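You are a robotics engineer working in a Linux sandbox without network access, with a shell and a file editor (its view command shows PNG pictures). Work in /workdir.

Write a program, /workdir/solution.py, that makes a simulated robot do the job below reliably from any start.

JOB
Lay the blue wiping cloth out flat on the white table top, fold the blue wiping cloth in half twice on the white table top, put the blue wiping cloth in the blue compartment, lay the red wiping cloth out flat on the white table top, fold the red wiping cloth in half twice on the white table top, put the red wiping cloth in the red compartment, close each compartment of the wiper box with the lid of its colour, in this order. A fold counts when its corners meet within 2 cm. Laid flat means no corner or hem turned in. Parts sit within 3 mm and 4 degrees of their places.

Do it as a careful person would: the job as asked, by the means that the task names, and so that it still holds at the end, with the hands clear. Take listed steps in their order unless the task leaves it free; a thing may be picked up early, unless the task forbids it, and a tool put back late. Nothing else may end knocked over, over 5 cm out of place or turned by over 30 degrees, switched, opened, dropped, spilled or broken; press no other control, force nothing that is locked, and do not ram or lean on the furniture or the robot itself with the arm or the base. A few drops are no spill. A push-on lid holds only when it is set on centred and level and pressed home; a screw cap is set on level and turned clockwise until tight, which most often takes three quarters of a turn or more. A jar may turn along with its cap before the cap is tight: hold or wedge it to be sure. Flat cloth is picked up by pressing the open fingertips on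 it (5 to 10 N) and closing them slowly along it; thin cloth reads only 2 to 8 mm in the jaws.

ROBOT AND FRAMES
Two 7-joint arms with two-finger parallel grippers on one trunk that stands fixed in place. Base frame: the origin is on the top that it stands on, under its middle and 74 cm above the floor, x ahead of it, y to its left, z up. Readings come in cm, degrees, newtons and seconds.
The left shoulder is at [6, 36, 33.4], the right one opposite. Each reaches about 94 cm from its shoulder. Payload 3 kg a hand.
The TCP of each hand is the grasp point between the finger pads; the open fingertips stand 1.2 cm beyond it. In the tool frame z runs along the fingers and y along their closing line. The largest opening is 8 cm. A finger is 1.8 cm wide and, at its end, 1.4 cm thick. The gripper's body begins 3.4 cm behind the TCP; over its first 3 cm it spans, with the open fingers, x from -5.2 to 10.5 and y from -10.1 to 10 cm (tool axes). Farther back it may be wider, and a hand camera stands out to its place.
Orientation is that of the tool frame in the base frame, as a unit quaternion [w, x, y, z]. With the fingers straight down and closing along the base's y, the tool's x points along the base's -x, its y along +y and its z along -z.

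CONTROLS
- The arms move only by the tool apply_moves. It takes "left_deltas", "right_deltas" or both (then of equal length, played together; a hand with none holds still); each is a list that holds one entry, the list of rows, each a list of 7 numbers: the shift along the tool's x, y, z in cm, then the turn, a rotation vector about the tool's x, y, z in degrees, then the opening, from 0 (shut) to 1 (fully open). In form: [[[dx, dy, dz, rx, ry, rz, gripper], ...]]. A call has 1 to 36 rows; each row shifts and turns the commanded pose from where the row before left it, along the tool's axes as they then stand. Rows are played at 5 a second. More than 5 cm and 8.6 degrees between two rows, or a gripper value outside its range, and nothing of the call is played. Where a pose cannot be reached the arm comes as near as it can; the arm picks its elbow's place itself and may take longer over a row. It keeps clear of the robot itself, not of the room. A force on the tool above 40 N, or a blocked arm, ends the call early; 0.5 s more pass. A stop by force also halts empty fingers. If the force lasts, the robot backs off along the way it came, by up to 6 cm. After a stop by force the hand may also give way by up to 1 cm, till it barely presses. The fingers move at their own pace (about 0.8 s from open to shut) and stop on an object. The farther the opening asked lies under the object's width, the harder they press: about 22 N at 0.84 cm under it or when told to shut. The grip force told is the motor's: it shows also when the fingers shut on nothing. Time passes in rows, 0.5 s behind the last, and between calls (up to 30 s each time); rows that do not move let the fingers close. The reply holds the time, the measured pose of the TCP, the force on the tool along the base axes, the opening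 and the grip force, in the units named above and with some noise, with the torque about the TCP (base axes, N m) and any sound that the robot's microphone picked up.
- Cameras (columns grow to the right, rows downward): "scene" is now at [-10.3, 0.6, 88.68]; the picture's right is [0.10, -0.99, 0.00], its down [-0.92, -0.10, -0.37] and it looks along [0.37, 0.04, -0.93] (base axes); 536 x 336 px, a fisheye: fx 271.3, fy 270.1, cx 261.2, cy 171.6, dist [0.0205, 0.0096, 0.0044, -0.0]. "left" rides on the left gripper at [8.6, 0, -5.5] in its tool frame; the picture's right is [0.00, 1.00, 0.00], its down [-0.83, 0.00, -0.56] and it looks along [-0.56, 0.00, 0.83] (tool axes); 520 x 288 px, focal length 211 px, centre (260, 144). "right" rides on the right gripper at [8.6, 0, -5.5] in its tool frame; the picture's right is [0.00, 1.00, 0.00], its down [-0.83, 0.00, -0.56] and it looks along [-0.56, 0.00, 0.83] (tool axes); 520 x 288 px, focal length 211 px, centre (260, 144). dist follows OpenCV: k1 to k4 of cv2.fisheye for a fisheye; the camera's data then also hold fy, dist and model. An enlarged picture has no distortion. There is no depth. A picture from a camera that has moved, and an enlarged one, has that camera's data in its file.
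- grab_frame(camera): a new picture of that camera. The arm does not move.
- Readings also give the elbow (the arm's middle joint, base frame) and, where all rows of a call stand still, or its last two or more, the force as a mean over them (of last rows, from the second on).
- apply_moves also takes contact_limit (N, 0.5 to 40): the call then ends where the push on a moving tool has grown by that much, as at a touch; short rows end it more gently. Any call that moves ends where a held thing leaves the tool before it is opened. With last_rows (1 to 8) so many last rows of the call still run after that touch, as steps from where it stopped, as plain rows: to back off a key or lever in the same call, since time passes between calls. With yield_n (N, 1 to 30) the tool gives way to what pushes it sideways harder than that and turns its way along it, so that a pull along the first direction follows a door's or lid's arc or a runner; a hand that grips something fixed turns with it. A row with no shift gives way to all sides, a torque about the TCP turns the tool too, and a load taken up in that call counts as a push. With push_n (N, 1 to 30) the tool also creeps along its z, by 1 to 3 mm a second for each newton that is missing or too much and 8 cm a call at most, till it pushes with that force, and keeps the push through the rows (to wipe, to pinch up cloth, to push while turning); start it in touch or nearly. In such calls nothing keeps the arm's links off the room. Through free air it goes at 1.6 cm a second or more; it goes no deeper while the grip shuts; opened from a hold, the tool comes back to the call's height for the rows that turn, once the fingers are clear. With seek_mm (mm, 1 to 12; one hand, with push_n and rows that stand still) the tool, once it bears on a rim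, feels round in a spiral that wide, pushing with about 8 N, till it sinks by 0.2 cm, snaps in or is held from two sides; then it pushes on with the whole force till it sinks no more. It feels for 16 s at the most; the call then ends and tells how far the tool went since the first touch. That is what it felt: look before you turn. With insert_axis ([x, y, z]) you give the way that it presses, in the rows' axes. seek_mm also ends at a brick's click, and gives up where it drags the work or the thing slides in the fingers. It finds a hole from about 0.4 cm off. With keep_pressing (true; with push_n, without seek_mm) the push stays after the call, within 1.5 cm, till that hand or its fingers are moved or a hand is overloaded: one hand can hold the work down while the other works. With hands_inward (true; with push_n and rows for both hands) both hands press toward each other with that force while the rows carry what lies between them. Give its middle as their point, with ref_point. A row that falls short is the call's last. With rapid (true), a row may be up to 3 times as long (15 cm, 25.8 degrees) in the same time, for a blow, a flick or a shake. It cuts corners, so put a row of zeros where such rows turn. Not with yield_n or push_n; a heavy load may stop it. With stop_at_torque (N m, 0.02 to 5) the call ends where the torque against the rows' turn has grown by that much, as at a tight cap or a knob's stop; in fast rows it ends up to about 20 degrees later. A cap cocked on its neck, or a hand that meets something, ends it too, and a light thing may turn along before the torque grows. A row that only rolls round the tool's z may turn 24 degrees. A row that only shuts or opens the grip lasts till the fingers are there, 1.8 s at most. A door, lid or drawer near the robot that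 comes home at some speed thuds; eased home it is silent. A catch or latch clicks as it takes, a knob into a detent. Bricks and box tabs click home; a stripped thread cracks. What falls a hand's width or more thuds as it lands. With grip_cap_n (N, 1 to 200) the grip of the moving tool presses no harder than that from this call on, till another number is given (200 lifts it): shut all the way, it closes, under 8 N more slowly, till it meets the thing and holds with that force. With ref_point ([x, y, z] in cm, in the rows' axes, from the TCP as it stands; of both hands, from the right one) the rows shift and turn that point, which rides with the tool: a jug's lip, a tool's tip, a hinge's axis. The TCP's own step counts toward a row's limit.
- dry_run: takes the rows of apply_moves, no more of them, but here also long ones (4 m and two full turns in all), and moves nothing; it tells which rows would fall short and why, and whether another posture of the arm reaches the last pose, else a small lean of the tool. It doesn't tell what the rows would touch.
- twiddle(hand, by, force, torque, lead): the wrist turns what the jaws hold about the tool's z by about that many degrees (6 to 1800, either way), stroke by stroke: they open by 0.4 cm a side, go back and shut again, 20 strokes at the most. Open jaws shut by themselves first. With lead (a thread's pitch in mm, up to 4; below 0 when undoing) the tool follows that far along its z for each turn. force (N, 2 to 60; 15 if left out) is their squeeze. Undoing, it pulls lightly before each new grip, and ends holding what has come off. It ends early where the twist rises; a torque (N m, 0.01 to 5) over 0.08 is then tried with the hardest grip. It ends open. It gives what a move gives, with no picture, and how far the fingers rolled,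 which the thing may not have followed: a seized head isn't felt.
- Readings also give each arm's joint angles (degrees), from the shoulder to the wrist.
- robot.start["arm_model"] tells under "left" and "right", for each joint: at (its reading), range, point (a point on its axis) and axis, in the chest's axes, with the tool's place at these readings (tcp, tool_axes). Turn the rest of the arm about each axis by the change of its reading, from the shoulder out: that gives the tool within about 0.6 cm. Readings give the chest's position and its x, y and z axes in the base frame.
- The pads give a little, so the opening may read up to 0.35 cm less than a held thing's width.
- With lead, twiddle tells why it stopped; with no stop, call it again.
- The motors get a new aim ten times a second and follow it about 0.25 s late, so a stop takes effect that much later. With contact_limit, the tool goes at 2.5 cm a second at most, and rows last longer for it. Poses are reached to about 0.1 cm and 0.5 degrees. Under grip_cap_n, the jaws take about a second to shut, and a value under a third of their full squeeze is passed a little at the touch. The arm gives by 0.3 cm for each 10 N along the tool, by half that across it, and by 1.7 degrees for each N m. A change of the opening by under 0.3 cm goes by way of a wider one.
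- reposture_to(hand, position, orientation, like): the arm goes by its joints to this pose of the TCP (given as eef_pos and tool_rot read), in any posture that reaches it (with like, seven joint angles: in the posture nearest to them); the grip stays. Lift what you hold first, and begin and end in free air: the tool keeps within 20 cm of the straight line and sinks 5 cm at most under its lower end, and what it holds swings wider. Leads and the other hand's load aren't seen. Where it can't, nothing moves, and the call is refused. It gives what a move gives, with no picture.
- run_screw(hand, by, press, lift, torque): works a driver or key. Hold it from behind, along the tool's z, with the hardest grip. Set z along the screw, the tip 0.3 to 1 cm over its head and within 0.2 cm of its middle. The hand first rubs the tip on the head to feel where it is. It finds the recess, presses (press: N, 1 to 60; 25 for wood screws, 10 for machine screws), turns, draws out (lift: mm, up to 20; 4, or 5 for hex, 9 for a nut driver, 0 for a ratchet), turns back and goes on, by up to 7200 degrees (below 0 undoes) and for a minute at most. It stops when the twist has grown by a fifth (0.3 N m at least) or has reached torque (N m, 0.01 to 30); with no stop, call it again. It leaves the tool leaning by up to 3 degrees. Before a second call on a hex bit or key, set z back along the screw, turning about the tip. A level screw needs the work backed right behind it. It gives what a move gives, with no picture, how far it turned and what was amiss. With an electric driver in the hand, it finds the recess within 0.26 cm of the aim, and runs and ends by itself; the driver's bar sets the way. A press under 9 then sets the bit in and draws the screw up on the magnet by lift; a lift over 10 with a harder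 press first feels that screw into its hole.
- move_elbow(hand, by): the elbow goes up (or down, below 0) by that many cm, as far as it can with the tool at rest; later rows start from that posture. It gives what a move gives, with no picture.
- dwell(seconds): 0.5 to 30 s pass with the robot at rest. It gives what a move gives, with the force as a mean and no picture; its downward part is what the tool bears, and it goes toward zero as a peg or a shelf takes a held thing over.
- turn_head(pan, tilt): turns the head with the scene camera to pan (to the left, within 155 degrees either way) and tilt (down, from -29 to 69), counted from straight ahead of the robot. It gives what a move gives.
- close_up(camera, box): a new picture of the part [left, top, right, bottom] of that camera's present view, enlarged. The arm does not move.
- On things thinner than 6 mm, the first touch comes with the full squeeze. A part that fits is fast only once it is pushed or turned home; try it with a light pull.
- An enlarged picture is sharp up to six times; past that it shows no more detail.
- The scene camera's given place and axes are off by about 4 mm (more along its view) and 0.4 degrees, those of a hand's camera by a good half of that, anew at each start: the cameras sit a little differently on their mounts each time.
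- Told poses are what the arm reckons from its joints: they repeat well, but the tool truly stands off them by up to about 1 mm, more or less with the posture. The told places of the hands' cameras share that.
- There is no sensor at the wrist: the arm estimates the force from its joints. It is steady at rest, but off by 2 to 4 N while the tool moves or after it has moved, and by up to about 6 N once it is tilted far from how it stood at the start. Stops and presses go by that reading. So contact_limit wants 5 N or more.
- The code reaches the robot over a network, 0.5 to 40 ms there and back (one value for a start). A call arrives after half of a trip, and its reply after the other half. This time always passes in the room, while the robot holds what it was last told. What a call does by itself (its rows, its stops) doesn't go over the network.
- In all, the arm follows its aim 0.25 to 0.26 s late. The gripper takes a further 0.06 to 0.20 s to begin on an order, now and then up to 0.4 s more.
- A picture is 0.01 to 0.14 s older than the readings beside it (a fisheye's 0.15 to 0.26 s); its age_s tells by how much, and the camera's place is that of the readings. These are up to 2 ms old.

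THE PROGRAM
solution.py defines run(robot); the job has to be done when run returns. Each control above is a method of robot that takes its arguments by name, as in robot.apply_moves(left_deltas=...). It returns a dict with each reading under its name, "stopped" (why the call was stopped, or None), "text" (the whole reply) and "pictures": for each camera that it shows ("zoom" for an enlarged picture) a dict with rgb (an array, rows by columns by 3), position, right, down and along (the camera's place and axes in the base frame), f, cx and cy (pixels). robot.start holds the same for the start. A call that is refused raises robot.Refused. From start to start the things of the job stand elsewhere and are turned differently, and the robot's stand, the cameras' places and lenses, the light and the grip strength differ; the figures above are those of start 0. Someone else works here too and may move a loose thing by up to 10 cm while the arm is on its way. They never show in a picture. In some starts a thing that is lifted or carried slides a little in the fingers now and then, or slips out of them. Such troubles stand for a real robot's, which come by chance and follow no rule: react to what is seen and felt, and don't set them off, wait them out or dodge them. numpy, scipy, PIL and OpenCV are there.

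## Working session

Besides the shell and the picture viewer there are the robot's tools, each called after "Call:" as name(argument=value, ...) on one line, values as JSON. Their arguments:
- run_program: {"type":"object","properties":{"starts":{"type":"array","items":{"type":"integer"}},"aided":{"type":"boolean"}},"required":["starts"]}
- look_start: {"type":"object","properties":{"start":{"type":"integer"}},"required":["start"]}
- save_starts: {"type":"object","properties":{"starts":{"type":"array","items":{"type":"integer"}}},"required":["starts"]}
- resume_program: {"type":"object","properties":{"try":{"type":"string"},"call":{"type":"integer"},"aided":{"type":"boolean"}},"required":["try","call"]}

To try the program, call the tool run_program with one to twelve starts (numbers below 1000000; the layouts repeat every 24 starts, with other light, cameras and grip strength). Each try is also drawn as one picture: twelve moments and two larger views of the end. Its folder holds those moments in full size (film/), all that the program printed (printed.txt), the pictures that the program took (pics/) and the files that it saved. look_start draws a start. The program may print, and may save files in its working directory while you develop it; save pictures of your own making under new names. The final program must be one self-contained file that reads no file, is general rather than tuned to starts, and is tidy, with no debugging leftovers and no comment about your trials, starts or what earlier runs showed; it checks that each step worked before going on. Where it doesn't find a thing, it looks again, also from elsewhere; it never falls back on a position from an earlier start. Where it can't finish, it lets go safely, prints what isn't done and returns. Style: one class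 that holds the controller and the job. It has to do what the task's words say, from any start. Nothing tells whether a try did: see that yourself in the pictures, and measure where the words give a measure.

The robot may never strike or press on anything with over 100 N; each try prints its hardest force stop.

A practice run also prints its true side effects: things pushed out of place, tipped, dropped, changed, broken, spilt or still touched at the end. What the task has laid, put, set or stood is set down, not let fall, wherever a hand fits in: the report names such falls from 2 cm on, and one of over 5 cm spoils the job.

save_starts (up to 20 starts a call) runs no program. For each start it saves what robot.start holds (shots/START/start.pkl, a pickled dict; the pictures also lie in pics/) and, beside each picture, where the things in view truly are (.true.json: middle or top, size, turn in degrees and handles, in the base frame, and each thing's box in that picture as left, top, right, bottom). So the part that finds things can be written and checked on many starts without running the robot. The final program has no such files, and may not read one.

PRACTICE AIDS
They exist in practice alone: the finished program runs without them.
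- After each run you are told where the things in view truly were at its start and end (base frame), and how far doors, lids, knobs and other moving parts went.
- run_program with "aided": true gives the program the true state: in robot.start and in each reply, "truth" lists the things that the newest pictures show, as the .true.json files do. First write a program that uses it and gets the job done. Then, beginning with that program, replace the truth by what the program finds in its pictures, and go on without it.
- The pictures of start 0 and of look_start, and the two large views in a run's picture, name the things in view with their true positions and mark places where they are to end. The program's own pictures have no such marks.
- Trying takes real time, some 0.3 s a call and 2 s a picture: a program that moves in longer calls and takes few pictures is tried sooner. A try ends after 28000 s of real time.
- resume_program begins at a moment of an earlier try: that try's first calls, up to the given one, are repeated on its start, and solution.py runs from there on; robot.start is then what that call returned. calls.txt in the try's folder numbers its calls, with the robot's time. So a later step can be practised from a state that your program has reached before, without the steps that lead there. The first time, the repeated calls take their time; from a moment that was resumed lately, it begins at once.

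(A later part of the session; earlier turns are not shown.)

```bash
cd /workdir && wc -l core.py dev.py && sed -n 1,420p core.py
```

```text
  996 core.py
  175 dev.py
 1171 total
"""Flatten, fold and stow two wiping cloths, then close the wiper box with its two lids."""
import re
from itertools import chain, product
from types import SimpleNamespace

import cv2
import numpy as np
from scipy.spatial.transform import Rotation

HANDS = ("right", "left")
COLOURS = ("blue", "red")
SIDE = {"right": -1, "left": 1}
SHOULDER = {"right": np.array([6.0, -36.0]), "left": np.array([6.0, 36.0])}
PARK = {"right": (53, -44), "left": (47, 62)}
REST_POSTURE = [-15, 10, 0, 135, 0, 35, -105]
AHEAD, LEFT = np.eye(2)
WAYS = np.array([(1, 0), (0, 1), (-1, 0), (0, -1)])
CLOTH, CELL = 30.0, 5.0         # side of a cloth and of one square of its check, cm
OPENING, RIM, PITCH = 18.4, 5.0, 19.6       # a compartment: inner side, wall height, distance to the other one
LID, LID_TOP, SEATED = 19.0, 0.95, 5.25     # a lid: side, height of its plate on the table and on the box
TOUCH = 1.4                     # height of the TCP when the fingertips meet one layer of cloth
GIVE = 0.03                     # how far an arm gives along its tool, cm for each newton
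EMPTY = 0.08                    # shut jaws that read less than this hold nothing
# The way of the TCP that trails a hanging cloth out on the table: distance before the end, and height.
TRAIL = ((46.5, 39), (39, 35.8), (30, 29), (19.5, 20.5), (11.2, 12.7), (5.5, 6), (3, 2.7), (0, 2.7))
# The way of the TCP that lays a folded cloth into a compartment: distance past its middle, and height.
STOW_LAY = ((-25, 5), (-18, 5), (-11.5, 10.5), (-7, 10.5), (-1.5, 8.5), (5.4, 5.5), (4.3, 2.9))


def unit(vector):
    return np.asarray(vector, float) / (np.linalg.norm(vector) + 1e-9)


def across(vector):
    return np.array([-vector[1], vector[0]])


def bearing(vector):
    return np.degrees(np.arctan2(vector[1], vector[0]))


def heading(degrees):
    return np.array([np.cos(np.radians(degrees)), np.sin(np.radians(degrees))])


def nearest_turn(angle, to, period):
    return (angle - to + period / 2) % period - period / 2 + to


def disc(size):
    return cv2.getStructuringElement(cv2.MORPH_ELLIPSE, (int(size) | 1, int(size) | 1))


def pose(xy=(np.nan, np.nan), z=np.nan, yaw=np.nan, lean=(np.nan, np.nan), gap=np.nan):
    """A waypoint; what is left out stays as it is. lean tips the wrist that way, in degrees."""
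    return np.array([*xy, z, yaw, *lean, gap], float)


def attitude(waypoint):
    """The tool's orientation at a waypoint: fingers down, turned by yaw, then leant."""
    return (Rotation.from_rotvec([-waypoint[5], waypoint[4], 0], degrees=True)
            * Rotation.from_euler("z", waypoint[3], degrees=True) * Rotation.from_quat([0, 1, 0, 0]))


class WiperJob:
    """The controller of the robot and the job that it does."""

    def __init__(self, robot):
        self.robot = robot
        self.state = dict(robot.start)
        self.aim = {hand: pose(yaw=0, gap=8) for hand in HANDS}
        for hand in HANDS:
            self.adopt_pose(hand)
        self.scene = None                   # the newest picture of the scene camera
        self.scene_shift = np.zeros(2)      # error of the scene camera on the table, from the hand cameras
        self.hand_errors = {hand: np.zeros(3) for hand in HANDS}    # of each hand's camera, along its own axes
        self.seats = {}                     # where each compartment was last seen
        self.lids, self.lid_rests = {}, {}  # where each lid was last set down, and where it lay at first
        self.table_end = None               # x of the far edge of the table
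        self.held_edge = np.zeros(2)        # the way that the edge last held points, as the cloth was laid down
        self.chance = np.random.default_rng(0)      # varies the choice among pinches that are about as good

    @property
    def box_side(self):
        """y of the box wall that faces the cloths."""
        return min(seat.middle[1] for seat in self.seats.values()) - PITCH / 2

    @property
    def lane(self):
        """y of the middle of the place where cloths are worked."""
        return self.box_side - 31

    # ------------------------------------------------------------------ motion

    def call(self, control, **arguments):
        reply = getattr(self.robot, control)(**arguments)
        self.state.update(reply)
        return reply

    def position(self, hand):
        return np.array(self.state[hand + "_eef_pos"], float)

    def width(self, hand):
        return self.state[hand + "_gripper_width"]

    def adopt_pose(self, hand):
        """Take the measured pose as the one that the next rows start from."""
        turn = Rotation.from_quat(np.roll(self.state[hand + "_tool_rot"], -1))
        up = turn.apply([0, 0, -1])
        lean = unit(up[:2]) * np.degrees(np.arccos(min(1.0, up[2])))
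        upright = Rotation.from_rotvec([lean[1], -lean[0], 0], degrees=True) * turn
        yaw = nearest_turn(bearing(upright.apply([-1, 0, 0])), self.aim[hand][3], 360)
        place = self.position(hand)
        self.aim[hand] = pose(place[:2], place[2], yaw, lean, self.aim[hand][6])

    def move(self, paths, step=4.8, hold=0, **options):
        """Lead the hands through their waypoints in step with each other; tell whether they arrived."""
        tracks = {hand: [self.aim[hand]] for hand in paths}
        for index in range(max(map(len, paths.values()))):
            goals, count = {}, 1
            for hand, path in paths.items():
                last, goal = tracks[hand][-1], path[min(index, len(path) - 1)]
                goals[hand] = np.where(np.isnan(goal), last, goal)
                change = goals[hand] - last
                count = max(count, np.linalg.norm(change[:3]) / step, np.linalg.norm(change[3:6]) / 7.5,
                            -change[6] / (2.5 * step))
            for hand, track in tracks.items():
                track.extend(np.linspace(track[-1], goals[hand], int(np.ceil(count)) + 1)[1:])
        tracks = {hand: np.array(track + track[-1:] * hold) for hand, track in tracks.items()}
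        while True:
            done, stopped = self.play({hand: track[:37] for hand, track in tracks.items()}, options)
            tracks = {hand: track[done:] for hand, track in tracks.items()}
            if stopped and not ("left the tool" in stopped and self.holding(paths)):
                return False
            if all(len(track) == 1 for track in tracks.values()):
                return True
            if stopped:         # only a spare pleat has slid out of the jaws
                return self.move({hand: track[1:] for hand, track in tracks.items()}, step, **options)

    def play(self, tracks, options):
        """Play one call's worth of poses; give the number of rows done, and the reason if they ended short."""
        rows = {hand + "_deltas": [[[*attitude(a).inv().apply(b[:3] - a[:3]).tolist(),
                                     *(attitude(a).inv() * attitude(b)).as_rotvec(degrees=True).tolist(),
                                     float(np.clip(b[6] / 8, 0, 1))] for a, b in zip(track, track[1:])]]
                for hand, track in tracks.items()}
        stopped = self.call("apply_moves", **rows, **options)["stopped"]
        last_row = re.search(r"row (\d+)", stopped or "")
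        done = min(int(last_row[1]) if last_row else 36, *(len(track) - 1 for track in tracks.values()))
        short = [hand for hand, track in tracks.items() if np.linalg.norm(track[-1, :3] - self.position(hand)) > 1.5]
        for hand, track in tracks.items():
            self.aim[hand] = track[done]
            if stopped or hand in short:
                self.adopt_pose(hand)
        return done, stopped or ("fell short" if short else None)

    @staticmethod
    def easy_lean(hand, xy):
        """Near its own shoulder an arm reaches the table only with the wrist leant outward."""
        outward = xy - SHOULDER[hand]
        return unit(outward) * np.clip(2.5 * (33 - np.linalg.norm(outward)), 0, 38)

    def arc(self, hand, goal, clear):
        """Waypoints that lift a hand to a clear height and swing it round its shoulder to the goal."""
        start = self.aim[hand].copy()
        start[2] = max(start[2], clear)
        goal = np.where(np.isnan(goal), start, goal)
        first, last = start[:2] - SHOULDER[hand], goal[:2] - SHOULDER[hand]
        shares = np.linspace(0, 1, 2 + int(abs(bearing(last) - bearing(first)) // 25))
        path = [start + share * (goal - start) for share in shares]
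        for share, point in zip(shares, path):
            reach = np.interp(share, [0, 1], [np.linalg.norm(first), np.linalg.norm(last)])
            point[:2] = SHOULDER[hand] + reach * heading(np.interp(share, [0, 1], [bearing(first), bearing(last)]))
        return path

    def travel(self, goals, clear=10):
        return self.move({hand: self.arc(hand, goal, clear) for hand, goal in goals.items()})

    def park(self):
        """Take both open hands out of the scene camera's way, with the elbows in their rest posture."""
        self.let_go()
        goals = {hand: pose(PARK[hand], 17, -90 * SIDE[hand], (0, 0), 4) for hand in HANDS}
        away = {hand: goal for hand, goal in goals.items() if np.abs(self.aim[hand] - goal).max() > 1}
        if away:
            self.travel(away)
        for hand, goal in goals.items():
            astray = np.linalg.norm(self.position(hand) - goal[:3]) > 2
            if astray or abs(self.state[hand + "_joint angles"][2]) > 20:
                try:
                    self.call("reposture_to", hand=hand, position=goal[:3].tolist(),
                              orientation=np.roll(attitude(goal).as_quat(), 1).tolist(), like=REST_POSTURE)
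                    self.aim[hand] = goal
                    self.adopt_pose(hand)
                except self.robot.Refused:
                    self.travel({hand: goal}, clear=20)

    # ------------------------------------------------------------------ pictures

    @staticmethod
    def project(camera, points):
        rays = np.asarray(points, float) - camera["position"]
        x, y, z = rays @ camera["right"], rays @ camera["down"], rays @ camera["along"]
        if camera.get("model") == "fisheye":
            radius = np.hypot(x, y) + 1e-9
            angle = np.arctan2(radius, z)
            scale = angle * np.polyval([*camera["dist"][::-1], 1], angle ** 2) / radius
        else:
            scale = 1 / np.maximum(z, 1e-3)
        return np.stack([camera["cx"] + camera["f"] * x * scale,
                         camera["cy"] + camera.get("fy", camera["f"]) * y * scale], -1)

    def picture(self, name):
        camera = dict(self.call("grab_frame", camera=name)["pictures"][name])
        axes = [camera[key] for key in ("right", "down", "along")]
        camera["position"] = camera["position"] + self.hand_errors.get(name, np.zeros(3)) @ axes
        return camera

    def centre_camera(self, hand):
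        """The two fingers mirror each other: where their axis lies in the picture tells how far aside the camera sits."""
        camera = self.picture(hand)
        column, row = self.project(camera, self.position(hand))
        band = camera["rgb"][int(row) - 12:int(row) + 25].astype(np.float32).mean(2)
        edges = np.abs(cv2.Sobel(np.log(band + 10), -1, 1, 0))
        match = cv2.matchTemplate(edges[:, 110:-110], cv2.flip(edges[:, 140:-140], 1), cv2.TM_CCOEFF_NORMED)
        axis = (edges.shape[1] - 1 + match.argmax() - 30) / 2
        depth = (self.position(hand) - camera["position"]) @ camera["along"]
        self.hand_errors[hand][0] += (column - axis) * depth / camera["f"]

    def top_view(self, camera, low, high, scale, height=0.2, shift=(0, 0)):
        """The picture drawn onto a level plane; columns run along x and rows along y, scale a cm."""
        x, y = np.meshgrid(*(np.arange(low[k], high[k], 1 / scale) - shift[k] for k in (0, 1)))
        pixels = self.project(camera, np.stack([x, y, np.full_like(x, height)], -1)).astype(np.float32)
        image = cv2.remap(np.ascontiguousarray(camera["rgb"]), pixels, None, cv2.INTER_LINEAR)
        image = cv2.GaussianBlur(image.astype(np.float32), (0, 0), 0.07 * scale)
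        bright = image.max(2)
        table = (bright - image.min(2) < 0.25 * bright) & (bright > 30)
        white = np.median(image[table & (bright >= np.median(bright[table]))], 0) if table.any() else 160
        return SimpleNamespace(image=image / white, low=np.asarray(low, float), scale=scale, height=height)

    @staticmethod
    def tint(view, colour):
        """How blue or how red each pixel is, whatever its brightness."""
        red, green, blue = np.moveaxis(view.image, 2, 0)
        strong, weak = (blue, red) if colour == "blue" else (red, np.maximum(green, blue))
        return (strong - weak) / (strong + weak + 0.1)

    def painted(self, view, colour, least):
        """Where a view has at least that much of the colour, with lettering and thin lines closed over."""
        mask = (self.tint(view, colour) > least).astype(np.uint8)
        mask = cv2.morphologyEx(mask, cv2.MORPH_CLOSE, disc(1.1 * view.scale))
        return cv2.morphologyEx(mask, cv2.MORPH_OPEN, disc(1.5 * view.scale))

    @staticmethod
    def sample(view, layer, points):
        """A layer of a view at these points of the table; zero outside of the view."""
        x, y = np.moveaxis(np.round((points - view.low) * view.scale).astype(int), -1, 0)
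        inside = (x >= 0) & (y >= 0) & (x < layer.shape[1]) & (y < layer.shape[0])
        return layer[y * inside, x * inside] * inside

    @staticmethod
    def outlines(view, mask, least):
        """The outlines, in cm, of the patches of a mask that cover at least that area; largest first."""
        contours = cv2.findContours(mask.astype(np.uint8), cv2.RETR_LIST, cv2.CHAIN_APPROX_NONE)[0]
        outlines = [(contour[:, 0] / view.scale + view.low).astype(np.float32) for contour in contours]
        return sorted((line for line in outlines if cv2.contourArea(line) >= least), key=cv2.contourArea, reverse=True)

    def survey(self):
        """Take a scene picture; find the box and the far edge of the table in it, which bound the work place."""
        self.scene = self.picture("scene")
        view = self.top_view(self.scene, (5, 10), (70, 80), 3, 0.4, self.scene_shift)
        blues, reds = ([np.percentile(line, 90, axis=0) - OPENING / 2 + 0.2
                        for line in self.outlines(view, self.painted(view, colour, 0.3), 120)] for colour in COLOURS)
        pairs = [pair for pair in product(blues, reds) if np.linalg.norm(pair[0] - pair[1] - PITCH * AHEAD) < 5]
        if not pairs:
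            return False
        if not self.seats or all(np.linalg.norm(self.seats[colour].middle - middle) > 2.5
                                 for colour, middle in zip(COLOURS, pairs[0])):
            self.seats = {colour: SimpleNamespace(middle=middle, angle=0.0) for colour, middle in zip(COLOURS, pairs[0])}
        if self.table_end is None:
            view = self.top_view(self.scene, (50, self.lane - 20), (75, self.lane + 25), 4, height=0)
            bright = np.median(view.image.mean(2), 0)
            self.table_end = 50 + (np.argmax(bright[:-4] - bright[4:]) + 2) / 4
        return True

    # ------------------------------------------------------------------ seeing cloth

    def mark_cloth(self, view, colour):
        """Add to a view where the cloth is, and where it is without the white lines of its check."""
        tint = self.tint(view, colour)
        view.mask = cv2.morphologyEx((tint > 0.2).astype(np.uint8), cv2.MORPH_CLOSE, disc(1.1 * view.scale))
        plain = (tint > 0.2) & (tint > 0.72 * cv2.morphologyEx(tint, cv2.MORPH_CLOSE, disc(1.3 * view.scale)))
        view.plain = cv2.morphologyEx(plain.astype(np.uint8), cv2.MORPH_OPEN, disc(0.7 * view.scale))
        return view

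    def rough_outline(self, colour):
        view = self.top_view(self.scene, (5, -60), (self.table_end + 5, self.box_side - 0.5), 3, shift=self.scene_shift)
        outlines = self.outlines(view, self.mark_cloth(view, colour).mask, 40)
        return outlines[0] if outlines else None

    def find_cloth(self, colour):
        """A sharp top view of the cloth with its outline and its flat facets, or None."""
        for pan in (None, -35, 25, 0):
            if pan is not None:
                self.call("turn_head", pan=pan, tilt=58)
            self.survey()
            outline = self.rough_outline(colour)
            if outline is None:
                continue
            low, high = outline.min(0) - 4, outline.max(0) + 4
            pixels = self.project(self.scene, np.c_[outline - self.scene_shift, np.zeros(len(outline))])
            size = np.array(self.scene["rgb"].shape[1::-1])
            half = min(np.ptp(pixels, axis=0).max() / 2 + 10, size[1] / 2)
            middle = np.clip((pixels.min(0) + pixels.max(0)) / 2, half, size - half)
            box = [int(value) for value in (*(middle - half), *(middle + half))]
            zoom = self.call("close_up", camera="scene", box=box)["pictures"]["zoom"]
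            height = np.interp(cv2.contourArea(outline), [230, 430, 800], [1.0, 0.5, 0.2])
            cloth = self.read_cloth(self.top_view(zoom, low, high, 10, height, self.scene_shift), colour)
            if cloth:
                return cloth
        return None

    def read_cloth(self, view, colour):
        outlines = self.outlines(view, self.mark_cloth(view, colour).mask, 40)
        if not outlines:
            return None
        moments = cv2.moments(outlines[0])
        view.colour, view.outline, view.area = colour, outlines[0], moments["m00"]
        view.middle = np.array([moments["m10"], moments["m01"]]) / moments["m00"]
        view.facets = self.facets(view)
        return view

    def facets(self, view):
        """The flat pieces of a cloth, largest first: whole squares of the check that share one lattice."""
        squares = []
        for outline in self.outlines(view, view.plain, 12):
            middle, sides, angle = cv2.minAreaRect(outline)
            if 3.5 < min(sides) and max(sides) < 5.4 and cv2.contourArea(outline) > 0.8 * sides[0] * sides[1]:
                squares.append((np.array(middle), angle))
        facets = []
        while squares:
            found = [(*squares.pop(), (0, 0))]
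            for middle, angle, cell in found:
                for turn, (di, dj) in enumerate(WAYS):
                    expected = middle + CELL * heading(angle + 90 * turn)
                    for index, (other, other_angle) in enumerate(squares):
                        other_angle = nearest_turn(other_angle, angle, 90)
                        if np.linalg.norm(other - expected) < 0.9 and abs(other_angle - angle) < 12:
                            found.append((squares.pop(index)[0], other_angle, (cell[0] + di, cell[1] + dj)))
                            break
            middles, angles, cells = (np.array(column) for column in zip(*found))
            seen, ideal = (middles - middles.mean(0)) @ [1, 1j], (cells - cells.mean(0)) @ [1, 1j]
            first = heading(np.angle(seen @ ideal.conj(), deg=True) if len(found) > 1 else angles[0])
            axes = np.array([first, across(first)])
            facets.append(SimpleNamespace(axes=axes, cells=cells, middles=middles,
                                          origin=middles.mean(0) - CELL * cells.mean(0) @ axes))
        return sorted(facets, key=lambda facet: -len(facet.cells))

    def borders_table(self, cloth, middle, outward):
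        """Whether bare table lies beyond that side of a square of the check."""
        band = [middle + depth * outward + along * across(outward) for depth in (3.2, 4.2) for along in (-1.5, 0, 1.5)]
        return self.sample(cloth, cloth.mask, np.array(band)).sum() <= 1

    def hems(self, cloth):
        """Stretches of the outline that run along a row of flat squares; free counts the squares that reach it."""
        hems = []
        for facet, way in product(cloth.facets, WAYS):
            outward = way @ facet.axes
            row = facet.middles[facet.cells @ way == (facet.cells @ way).max()]
            places = (cloth.outline - row.mean(0)) @ np.transpose([outward, across(outward)])
            places = np.roll(places, -np.argmin(np.hypot(places[:, 0] - CELL / 2, 4 * places[:, 1])), 0)
            astray = np.abs(places[:, 0] - places[0, 0]) > 1.6 + 0.12 * np.abs(places[:, 1])
            if 1 < places[0, 0] < 7 and astray.any():
                hems.append(SimpleNamespace(middle=row.mean(0), outward=outward, squares=len(row),
                                            places=places[np.arange(-np.argmax(astray[::-1]), np.argmax(astray))],
                                            free=sum(self.borders_table(cloth, middle, outward) for middle in row)))
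        return hems

    def rectangle(self, cloth, cells):
        """Where the largest facet lies if it spans that many squares, and how far the outline strays from that."""
        if not cloth.facets:
            return None
        facet = cloth.facets[0]
        span = np.ptp(facet.cells, axis=0) + 1
        if sorted(span) != sorted(cells):
            return None
        middle = facet.origin + CELL * (facet.cells.min(0) + facet.cells.max(0)) / 2 @ facet.axes
        border = [np.roll([side, along], k) for k in (0, 1) for side in (-1, 1) for along in np.linspace(-1, 1, 31)]
        border = middle + (border * (span * CELL / 2 - 0.25)) @ facet.axes
        # Hems stand up a little, so the scene camera sees them farther off than the squares.
        depths = np.array([cv2.pointPolygonTest(cloth.outline, tuple(point + 0.3 * AHEAD), True) for point in border])
        return SimpleNamespace(middle=middle, axes=facet.axes[np.argsort(-span)], squares=len(facet.cells),
                               border=border, depths=depths, lack=-depths.min(), excess=depths.max())

    def fits(self, cloth, cells, lack, excess):
        """Whether the cloth lies as a rectangle of that many squares, with its edge no farther in or out than that."""
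        shape = self.rectangle(cloth, cells)
        return bool(shape) and shape.squares >= 0.83 * np.prod(cells) and shape.lack < lack and shape.excess < excess

    def read_pad(self, view):
        """The top of a cloth folded twice: a square whose four white lines run on between eight more plain ones."""
        lines = [np.roll([side, along], k) for k in (0, 1) for side in (-2.5, 2.5) for along in np.linspace(-6.3, 6.3, 25)]
        insides = list(product((-5.8, -4, 0, 4, 5.8), repeat=2))
        far_from_lines = cv2.erode(view.plain, disc(1.3 * view.scale))
        for facet in view.facets:
            for middle in facet.middles:
                if (self.sample(view, far_from_lines, middle + lines @ facet.axes).mean() < 0.05
                        and self.sample(view, view.plain, middle + insides @ facet.axes).mean() > 0.9):
                    return SimpleNamespace(middle=middle, axes=facet.axes, view=view)
        return None

    def neat_pad(self, cloth):
        """The cloth as seen from straight above, if it is folded twice and its layers cover each other; else None."""
        view = self.top_view(self.look_down(cloth.middle), cloth.middle - 12, cloth.middle + 12, 10, 0.9)
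        pad = self.read_cloth(view, cloth.colour) and self.read_pad(view)
        if not pad:
            return None
        pad.spine = max(*pad.axes, *-pad.axes, key=lambda axis: axis @ self.held_edge)
        places = (view.outline - pad.middle) @ np.transpose([pad.spine, across(pad.spine)])
        self.extents = np.r_[places.max(0), -places.min(0)]
        # What the upper half has too much at the spine, the lower half lacks at the hems.
        return pad if np.abs(places).max() < 9.2 and places[:, 0].max() < 8.4 else None
```

```bash
cd /workdir && sed -n 420,800p core.py
```

```text
        return pad if np.abs(places).max() < 9.2 and places[:, 0].max() < 8.4 else None

    # ------------------------------------------------------------------ handling cloth

    def grasp_pose(self, hand, xy, closing, yaw_near=None, lean=(0, 0), gap=4):
        """The pose above a pinch that closes along that line, or None where the hand cannot work."""
        yaw = nearest_turn(bearing(closing) - 90, -70 * SIDE[hand] if yaw_near is None else yaw_near, 180)
        body = max((x * heading(yaw) + y * across(heading(yaw)))[1] for x in (-10.5, 5.2) for y in (-10, 10))
        easy = self.easy_lean(hand, xy)
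        if (not 19 < np.linalg.norm(xy - SHOULDER[hand]) < 76 or abs(easy @ unit(closing)) > 12
                or xy[0] > self.table_end - 2 or xy[1] + body > self.box_side):
            return None
        return pose(xy, 10, yaw, easy @ heading(yaw) * heading(yaw) + lean, gap)

    def sight_cloth(self, hand, cloth):
        """A top view by the hand's camera, with how well it knows the cloth again and how far off from where it was seen."""
        xy = self.aim[hand][:2]
        view = self.mark_cloth(self.top_view(self.picture(hand), xy - 7, xy + 6.95, 10, cloth.height), cloth.colour)
        expected = cv2.getRectSubPix(cloth.plain.astype(np.float32), (190, 190), tuple((xy - 0.05 - cloth.low) * 10))
        blurred = [cv2.GaussianBlur(layer.astype(np.float32), (0, 0), 2.5) for layer in (expected, view.plain)]
        match = cv2.resize(cv2.matchTemplate(*blurred, cv2.TM_CCOEFF_NORMED), (255, 255), interpolation=cv2.INTER_CUBIC)
        _, view.likeness, _, place = cv2.minMaxLoc(match)
        view.shift = (127 - np.array(place)) / 50
        return view

    def line_offset(self, view, colour, spot, closing):
        """How far from the spot, along the closing line, the white line lies that runs between the fingers."""
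        offsets = np.linspace(-0.9, 0.9, 37)
        points = spot + offsets[:, None] * closing + np.linspace(-0.5, 0.5, 9)[:, None, None] * across(closing)
        tints = self.sample(view, self.tint(view, colour), points).mean(0)
        return np.average(offsets, weights=np.maximum(np.median(tints) - tints, 1e-3) ** 2)

    def true_spots(self, grasps, cloth, on_line):
        """Where the hands' cameras see the spots that were chosen in a view of the cloth; None if it has moved."""
        views = {hand: self.sight_cloth(hand, cloth) for hand in grasps}
        best = max(views.values(), key=lambda view: view.likeness)
        if best.likeness < 0.7 or min(view.likeness for view in views.values()) < 0.55:
            return None
        self.scene_shift = np.clip(self.scene_shift + 0.7 * best.shift, -2, 2)
        spots = {}
        for hand, view in views.items():
            closing = across(heading(grasps[hand][3]))
            spot = grasps[hand][:2] + best.shift + (view.likeness > 0.9) * (view.shift - best.shift) @ closing * closing
            spots[hand] = spot + (on_line and self.line_offset(view, cloth.colour, spot, closing)) * closing
        return spots

    def pinch(self, grasps, cloth=None, thickness=0.0, force=8, slowly=False, draw=(0, 0), nested=False):
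        """Press the open fingertips on the cloth and shut them; with a view of it, check and trim the aim first."""
        if not self.travel(grasps):
            return False
        spots = self.true_spots(grasps, cloth, slowly) if cloth else {hand: grasp[:2] for hand, grasp in grasps.items()}
        if not spots:
            return False
        hover = TOUCH + thickness + 0.8
        self.move({hand: [pose(xy, hover + 2), pose(z=hover)] for hand, xy in spots.items()}, step=3, hold=1)
        self.press(spots, TOUCH + thickness, force)
        if nested:
            self.raise_loop()
        else:
            self.shut(grasps, 0, slowly, draw)
            self.move({hand: [pose(z=self.position(hand)[2] + 1.5, gap=0)] for hand in grasps})
        return self.holding(grasps)

    def raise_loop(self):
        """Shut both hands on a strip. The ridge that rises first at its crease takes the lower of the two hems along."""
        for hand in HANDS:
            self.shut([hand], self.neck, slowly=True)
            height = self.position(hand)[2]
            self.move({hand: [pose(z=height + 0.3)]})
            self.move({hand: [pose(gap=0), pose(z=height + self.lead)]}, step=1)

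    def press(self, spots, height, force):
        """Lower hands that hover over these spots to that height, and on until each bears with about that force."""
        def load(hand):
            give = self.position(hand)[2] - self.aim[hand][2]
            return (give / GIVE + self.state[hand + "_wrist_force"][2]) / 2

        for hand in spots:
            self.aim[hand][:3] = self.position(hand) - (0, 0, GIVE * max(0, self.state[hand + "_wrist_force"][2] - 4))
        wanted = {hand: force + np.clip(load(hand), -2, 2) for hand in spots}
        steps = {hand: self.aim[hand][2] - height if load(hand) < 5 else 0 for hand in spots}
        for _ in range(6):
            self.move({hand: [pose(xy, max(0.8, self.aim[hand][2] - steps[hand]))] for hand, xy in spots.items()}, step=0.3)
            steps = {hand: (wanted[hand] - load(hand)) * GIVE * 1.2 for hand in spots}
            if all(abs(step) < 0.08 for step in steps.values()):
                break

    def shut(self, hands, gap, slowly, draw=(0, 0)):
        """Shut the jaws to that gap while the hands go on by draw. Rows at rest wait for the fingers, which is slower."""
        def strokes():
            return int(max(0, max(map(self.width, hands)) - gap) / (0.4 if any(draw) else 0.65)) + 1

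        changes = {hand: pose(draw, 0 if slowly else 0.03, 0, (0, 0), gap - self.aim[hand][6]) for hand in hands}
        paths = {hand: self.aim[hand] + np.linspace(0, change, strokes() + 1) for hand, change in changes.items()}
        for _ in range(7):
            if self.move({hand: path[-strokes():] for hand, path in paths.items()}):
                break
            for path in paths.values():
                path[:, 2] += 0.05

    def holding(self, hands):
        return all(self.width(hand) > EMPTY for hand in hands)

    def let_go(self):
        """Set whatever the hands still hold down on the work place, and open them."""
        shut = [hand for hand in HANDS if self.aim[hand][6] < 1]
        if not shut:
            return
        if any(self.holding([hand]) and self.aim[hand][2] > 7 for hand in shut):
            shift = (self.table_end - 20, self.lane) - np.mean([self.aim[hand][:2] for hand in shut], 0)
            self.move({hand: [pose(self.aim[hand][:2] + shift), pose(z=5)] for hand in shut}, step=3)
        self.move({hand: [pose(gap=6), pose(z=max(self.aim[hand][2], 10))] for hand in shut})

    def lead_pair(self, stations, splay=0, **options):
        """Lead both hands, as far apart as they are, through poses of their middle; at a yaw of 0 they stand abreast."""
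        apart = self.aim["left"][:2] - self.aim["right"][:2]
        half = np.linalg.norm(apart) / 2 - 0.05
        paths = {hand: [] for hand in HANDS}
        for station, hand in product(stations, HANDS):
            outward = SIDE[hand] * across(heading(station[3]))
            yaw = self.aim[hand][3] + station[3] - bearing(-across(apart))
            paths[hand].append(pose(station[:2] + half * outward, station[2], yaw, station[4:6] + splay * outward, station[6]))
        return self.move(paths, **options)

    def carry_pair(self, goal, splay=0):
        """Lift what both hands hold and carry it, evenly taut, to that pose of their middle."""
        start = (self.aim["left"] + self.aim["right"]) / 2
        start[3] = bearing(across(self.aim["right"][:2] - self.aim["left"][:2]))
        stations = np.linspace(start, goal, 7)
        stations[:, :2] = start[:2] + np.linspace(0, 1, 7)[:, None] ** 1.5 * (goal - start)[:2]
        stations[:, 2] = np.interp(range(7), [0, 4], [start[2], goal[2]])
        return self.lead_pair(stations[1:], splay, hold=3) and self.holding(HANDS)

    def release_pair(self, station, way, splay):
        """Open both hands and move them on, so that the rear fingers stroke the pinched edge flat; then lift them."""
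        self.held_edge = way
        lean = min(0, 1.5 * station[4:6] @ way) * way
        stations = [pose(station[:2] + ahead * way, station[2] + rise, station[3], lean + share * (station[4:6] - lean), 3.2)
                    for ahead, rise, share in ((0.5, 0, 1), (3, -0.2, 0.4), (6, -0.3, 0), (5, 5, 0), (-8, 8, 0))]
        return self.lead_pair(stations[:3], splay, step=1.3) and self.lead_pair(stations[3:], splay)

    def draw_in(self, length, height, y, splay=0, turn=0):
        """Let that length of cloth hang just past the table's far edge and draw it in: the edge wipes its hems out."""
        edge = np.array([self.table_end, y])
        above = pose(edge + 4 * AHEAD, length + 3.5, 0, (-10, 0), 0)
        ramp = ((4, 0.65 * length), (-0.1 * length, 0.4 * length), (-0.5 * length, height + 0.08 * length))
        stations = [pose(edge + x * AHEAD, z, 0, (-20, 0), 0) for x, z in ramp]
        if turn:
            pivot = edge - (length - 2) * AHEAD - 14 * LEFT
            stations += [pose(pivot + 14 * across(heading(yaw)), height, yaw, -20 * heading(yaw), 0)
                         for yaw in np.linspace(0, turn, 5)]
            stations += [stations[-1] + pose(-6 * heading(turn), 0, 0, (0, 0), 0)]
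        else:       # near the trunk the wrists have to lean away from it
            stations += [pose(edge - (length + 4) * AHEAD, height, 0, (np.interp(length, [13, 27], [-20, 8]), 0), 0)]
        if self.carry_pair(above, splay) and self.lead_pair(stations, splay, step=2.5) and self.holding(HANDS):
            return self.release_pair(stations[-1], -heading(turn), splay)
        # Whichever hand still has the cloth must haul all of it up, or it would slide off the table.
        inward = (self.table_end - 20 - (self.aim["left"][0] + self.aim["right"][0]) / 2) * AHEAD
        self.move({hand: [pose(self.aim[hand][:2] + inward, 36, lean=SIDE[hand] * splay * LEFT)] for hand in HANDS}, step=3)
        return False

    @staticmethod
    def arm_room(right, left):
        """How near either hand comes to the line from the other shoulder to its hand."""
        shares = np.linspace(0, 1, 40)[:, None]
        return min(np.linalg.norm(SHOULDER[hand] + shares * (own - SHOULDER[hand]) - other, axis=1).min()
                   for hand, own, other in (("right", right, left), ("left", left, right)))

    def hem_plan(self, hem):
        """Pinches for both hands on a hem, as clear of its ends as there is room; None if there is too little."""
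        outs, alongs = hem.places.T
        for inset in (4.7, 3.5, 2.3):
            ends = [np.argmin(np.abs(alongs - end) - 0.2 * outs) for end in (alongs.min() + inset, alongs.max() - inset)]
            spots = [hem.middle + (min(outs[end], 2.3 if hem.free else 7) - 0.9) * hem.outward
                     + alongs[end] * across(hem.outward) for end in ends]
            right, left = max(spots, spots[::-1], key=lambda pair: self.arm_room(*pair))
            room, along = self.arm_room(right, left), unit(left - right)
            splay = np.clip(2 * (21 - room), 0, 15)
            yaw = nearest_turn(bearing(along), 90, 360)
            grasps = {hand: self.grasp_pose(hand, xy, hem.outward, yaw - 90 - 90 * SIDE[hand], SIDE[hand] * splay * along)
                      for hand, xy in zip(HANDS, (right, left))}
            needed = 12 if along[1] > 0.5 and right[0] + left[0] > 72 else 13.8
            if room > needed and all(grasp is not None for grasp in grasps.values()):
                worth = np.ptp(alongs) + hem.squares + 2 * hem.free + 2 * along[1] - 6 * hem.outward @ self.held_edge
                return SimpleNamespace(grasps=grasps, splay=splay, worth=worth)
        return None

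    def tip_grasp(self, hand, cloth, origin, least=0):
        """A pinch behind the tip that lies farthest from the origin, by choice a sharp and flat one; or None."""
        choices = []
        for tip in cv2.convexHull(cv2.approxPolyDP(cloth.outline, 1.0, True))[:, 0]:
            ring = tip + 4 * heading(np.arange(0, 360, 5)).T
            covered = ring[self.sample(cloth, cloth.mask, ring) > 0]
            if len(covered) < 6:
                continue
            inward = unit(covered.mean(0) - tip)
            spot = tip + 3.2 * inward
            # Cloth rises between the fingers best when they close along its weave.
            weave = [axis for facet in cloth.facets for axis in facet.axes
                     if np.linalg.norm(facet.middles - spot, axis=1).min() < 2]
            closing = max(weave, key=lambda axis: abs(axis @ across(inward)), default=across(inward))
            grasp = self.grasp_pose(hand, spot, closing, self.outward_yaw(hand, inward))
            if grasp is not None and np.linalg.norm(spot - origin) > least:
                worth = np.linalg.norm(tip - origin) + 4 * bool(weave) - 0.12 * max(18, len(covered))
                choices.append((worth + 2 * self.chance.random(), grasp))
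        return max(choices, key=lambda choice: choice[0], default=(0, None))[1]

    @staticmethod
    def outward_yaw(hand, inward):
        """The yaw that has the hand's camera over the tip of the cloth, as far as the wrist turns."""
        return -SIDE[hand] * np.clip(nearest_turn(-SIDE[hand] * bearing(inward), 70, 360), 20, 120)

    def pinch_tip(self, hand, cloth, origin, least=0):
        """Pinch a tip of the cloth, and try it again with wider jaws if they come up empty."""
        grasp = self.tip_grasp(hand, cloth, origin, least)
        return grasp is not None and any(self.pinch({hand: np.r_[grasp[:6], gap]}, thickness=0.2) for gap in (4, 5.5))

    def open_up(self, cloth):
        """Trail the cloth out from one of its tips; unless that frees a hem, spread it between this tip and its tail."""
        if not self.pinch_tip("right", cloth, cloth.middle + 3 * self.held_edge):
            return False
        end = np.array([self.table_end - 16, self.lane - 25])
        trail = [pose(end + before * LEFT, height) for before, height in TRAIL]
        hang = [pose(np.maximum(self.aim["right"][:2], (44, -np.inf)), 20, lean=(0, 0)),
                pose(end + 25 * LEFT, 43, 90), pose(trail[0][:2], 41)]
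        if not (self.move({"right": hang}, step=4, hold=4) and self.move({"right": trail}, step=3.5)):
            return False
        self.held_edge = -LEFT
        cloth = self.find_cloth(cloth.colour)
        if not cloth or any(hem.free > 2 and self.hem_plan(hem) for hem in self.hems(cloth)):
            return True
        if not self.pinch_tip("left", cloth, end, 15):
            return False
        apart = np.linalg.norm(self.aim["left"][:2] - end)
        return self.draw_in(np.interp(apart, [25, 35], [27, 21]), 2.8, self.lane + 1)

    def stroke(self, cloth):
        """Stroke outward over each place where the edge of a nearly flat cloth is turned in."""
        square, done = self.rectangle(cloth, (6, 6)), []
        for depth, point in sorted(zip(square.depths, square.border), key=lambda entry: entry[0]):
            if depth > -1.2 or any(np.linalg.norm(point - other) < 8 for other in done):
                continue
            done.append(point)
            outward = unit(point - square.middle)
            hand = min(HANDS, key=lambda hand: abs(np.linalg.norm(point - SHOULDER[hand]) - 50))
            start = self.grasp_pose(hand, point - min(16, 5 - 2 * depth) * outward, across(outward), gap=0)
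            if start is not None and self.travel({hand: start}):
                self.move({hand: [pose(z=TOUCH + 1)]})
                self.move({hand: [pose(z=TOUCH + 0.2), pose(point + outward), pose(z=3)]}, step=0.8)
            self.park()
        return bool(done)

    def corner_stands_up(self, cloth):
        """Look from beyond it at the far right corner, which both folds leave on top with nothing to weigh it down."""
        square = self.rectangle(cloth, (6, 6))
        corner = max(square.border, key=lambda point: point @ (AHEAD - LEFT))
        outward = unit(corner - square.middle)
        self.move({"right": self.arc("right", pose(corner + 7 * outward, 15, bearing(-outward), (0, 0), 8), 15)}, hold=2)
        seen = self.read_cloth(self.top_view(self.picture("right"), corner - 12, corner + 12, 10), cloth.colour)
        if not seen or not seen.facets:
            return False
        inner = corner - 10.25 * outward
        inner = min(seen.facets[0].middles, key=lambda middle: np.linalg.norm(middle - inner))
        self.shortfall = 10.25 - ((seen.outline - inner) @ outward).max()
        return self.shortfall > 1.7

    def clear_work_place(self, colour, cloth):
        """Set the other cloth aside if it is in the way and there is room; tell whether anything was tried."""
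        outline = self.rough_outline(colour)
        aside = np.array([self.table_end - 17, self.lane - 42])
        if outline is None or not ((outline[:, 0] > 18) & (outline[:, 1] > self.lane - 26)).any():
            return False
        if cloth.outline[:, 1].min() < self.lane - 31 or cloth.middle[1] < self.lane - 12:
            return False
        spot = outline.mean(0)
        spot = SHOULDER["right"] + unit(spot - SHOULDER["right"]) * max(21, np.linalg.norm(spot - SHOULDER["right"]))
        if self.pinch({"right": self.grasp_pose("right", spot, across(spot - SHOULDER["right"]), 40, gap=7)}, thickness=0.4, force=3):
            via = SHOULDER["right"] + 24 * AHEAD
            self.move({"right": [pose(z=12), pose(via, 14, 0, self.easy_lean("right", via) * 1.2),
                                 pose(aside + 4 * AHEAD, 14, lean=(0, 0)), pose(aside, 5)]})
        return True

    def smooth(self, cloth, afresh, misses):
        """Spread the cloth from a hem, by choice the one across from the last; else open it up."""
        plans = list(filter(None, map(self.hem_plan, self.hems(cloth))))
        if not plans or afresh:
            return self.open_up(cloth)
        plan = max(plans, key=lambda plan: plan.worth + (5 + 10 * misses) * self.chance.random())
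        return self.pinch(plan.grasps, cloth) and self.draw_in(27, 2.4, self.lane + 3.5, plan.splay)

    def fold(self, cloth, layers):
        """Lift the cloth by both ends of its middle line and lay the two hanging halves down together."""
        if layers == 1:
            shape = self.rectangle(cloth, (6, 6))
            crease, reach, gap, splay = max(shape.axes, key=lambda axis: abs(axis[1])), 13.2, 3.8, 0
        else:
            shape = self.rectangle(cloth, (6, 3))
            crease, reach, gap, splay = shape.axes[1], 6.1, self.gap2, 16
        crease = crease * np.sign(crease[1])
        grasps = {hand: self.grasp_pose(hand, shape.middle + reach * SIDE[hand] * crease, across(crease),
                                        bearing(crease) - 90 - 90 * SIDE[hand], splay * SIDE[hand] * crease, gap)
                  for hand in HANDS}
        if any(grasp is None for grasp in grasps.values()) or self.arm_room(*(grasps[hand][:2] for hand in HANDS)) < 11:
            return False
        if not self.pinch(grasps, cloth, 0.2 * (layers - 1), 6 + 2 * layers, slowly=True, nested=layers > 1):
            return False
        if layers == 1:     # the strip is turned so that both hands reach its own middle line
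            return self.draw_in(13, 2.6, self.lane + 6, turn=45)
        return self.draw_in(13, 3, self.lane, splay)

    def stow(self, pad):
        """Take the folded cloth by its spine and draw it, always borne from below, over the wall into its compartment."""
        seat, spine = self.find_seat(pad.view.colour), pad.spine
        if not seat:
            return False
        lean = np.linalg.norm(self.easy_lean("left", seat.middle))
        grasp = self.grasp_pose("left", pad.middle + self.bite * spine, spine, bearing(-across(spine)), 2 * spine - lean * across(spine), 4.8)
        if grasp is None or not self.pinch({"left": grasp}, pad.view, 0.4 + lean / 100, draw=-2.4 * spine):
            return False
        way = across(heading(seat.angle))
        turn = [pose(pad.middle + 4.5 * heading(yaw + 90) + 8 * share * way, 5, yaw, lean * heading(yaw))
                for share, yaw in np.linspace((0, grasp[3]), (1, seat.angle), 5)]
        arrived = self.move({"left": turn + [pose(seat.middle + ahead * way, z) for ahead, z in STOW_LAY]}, step=1.6)
        self.held_edge = heading(self.aim["left"][3] + 90)
        return arrived and self.move({"left": [pose(gap=2.5), pose(), pose(z=12)]}, step=1.5)

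    def lies_stowed(self, colour):
        """Whether the folded cloth lies clear of the walls of its compartment, with no hem slipped out from under it."""
        camera = self.look_down(self.seats[colour].middle)
        seat = self.read_seat(camera, self.seats[colour])
        if not seat:
            return False
        view = self.top_view(camera, seat.middle - 11, seat.middle + 11, 10, 1.3)
        pad = self.read_cloth(view, colour) and self.read_pad(view)
        if not pad:
            return False
        walls = np.transpose([heading(seat.angle), heading(seat.angle + 90)])
        bright = view.image.min(2)
        white = np.argwhere((bright > 1.95 * np.median(bright[view.plain > 0])).T) / view.scale + view.low
        from_wall = OPENING / 2 - np.abs((white - seat.middle) @ walls).max(1)
        white = white[(from_wall > -0.6) & (np.abs(from_wall - 0.3) > 0.35)]       # the foot of the walls is pale too
        corners = pad.middle + 7.5 * (WAYS + np.roll(WAYS, 1, 0)) @ pad.axes
        self.extents = [np.percentile(np.abs((white - pad.middle) @ pad.axes.T), 99.95), np.abs((corners - seat.middle) @ walls).max()]
        return self.extents[0] < 9.3 and self.extents[1] < OPENING / 2 + 1.3

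    def fetch_back(self, colour):
        """Lift a cloth that has come undone out of its compartment and bring it back to the work place."""
        seat = self.seats[colour]
        lean = np.linalg.norm(self.easy_lean("left", seat.middle))
        spot = seat.middle - 2 * self.chance.random() * LEFT
        grasp = pose(spot, 12, seat.angle - 40, 1.2 * lean * heading(seat.angle - 40), 6)
        if self.pinch({"left": grasp}, thickness=0.5 + lean / 100):
            self.move({"left": [pose(z=15), pose(spot + 8 * AHEAD, 40, lean=(20, 0)),
                                pose((self.table_end - 20, self.lane), lean=(0, 0))]}, step=2.5)

    # ------------------------------------------------------------------ box and lids

    def fit_square(self, view, layer, middle, angle, side, edges=(0, 90, 180, 270)):
        """Settle a square onto the edges where a layer falls off outward; None unless they are all there."""
        turns, alongs = (grid.ravel() for grid in np.meshgrid(edges, np.linspace(-7, 7, 11), indexing="ij"))
        for reach in (2.5, 1.0, 0.5):
            outward, sideways = heading(angle + turns).T, heading(angle + turns + 90).T
            depths = np.arange(-reach, reach, 0.025)
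            points = middle + (side / 2 + depths[:, None, None]) * outward + alongs[:, None] * sideways
            profiles = np.mean([self.sample(view, layer, points + slide * sideways) for slide in np.arange(-0.6, 0.7, 0.1)], 0)
            falls = profiles[:-8] - profiles[8:]
            offsets = depths[falls.argmax(0) + 4]
            effects = np.c_[outward, -np.radians(alongs), np.full(len(turns), 0.5)]
            change = np.zeros(4)
            for tolerance in (2, 1, 0.5, 0.25, 0.12, 0.06, 0.06):
                weights = 1 / np.hypot(tolerance, offsets - effects @ change)
                change = np.linalg.lstsq(effects * weights[:, None], offsets * weights, rcond=None)[0]
            middle, angle, side = middle + change[:2], angle + change[2], side + change[3]
        seen = (np.abs(offsets - effects @ change) < 0.2) & (falls.max(0) > 0.04)
        seen = seen.reshape(len(edges), -1).mean(1).min()
        return SimpleNamespace(middle=middle, angle=angle, side=side, seen=seen) if seen > 0.5 else None

    def look_down(self, xy, z=21, yaw=0):
        """A picture of the left hand's camera from straight above that point."""
        self.move({"left": self.arc("left", pose(xy + 4 * heading(yaw), z, yaw, 34 * heading(yaw), 8), 15)}, hold=2)
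        return self.picture("left")
```

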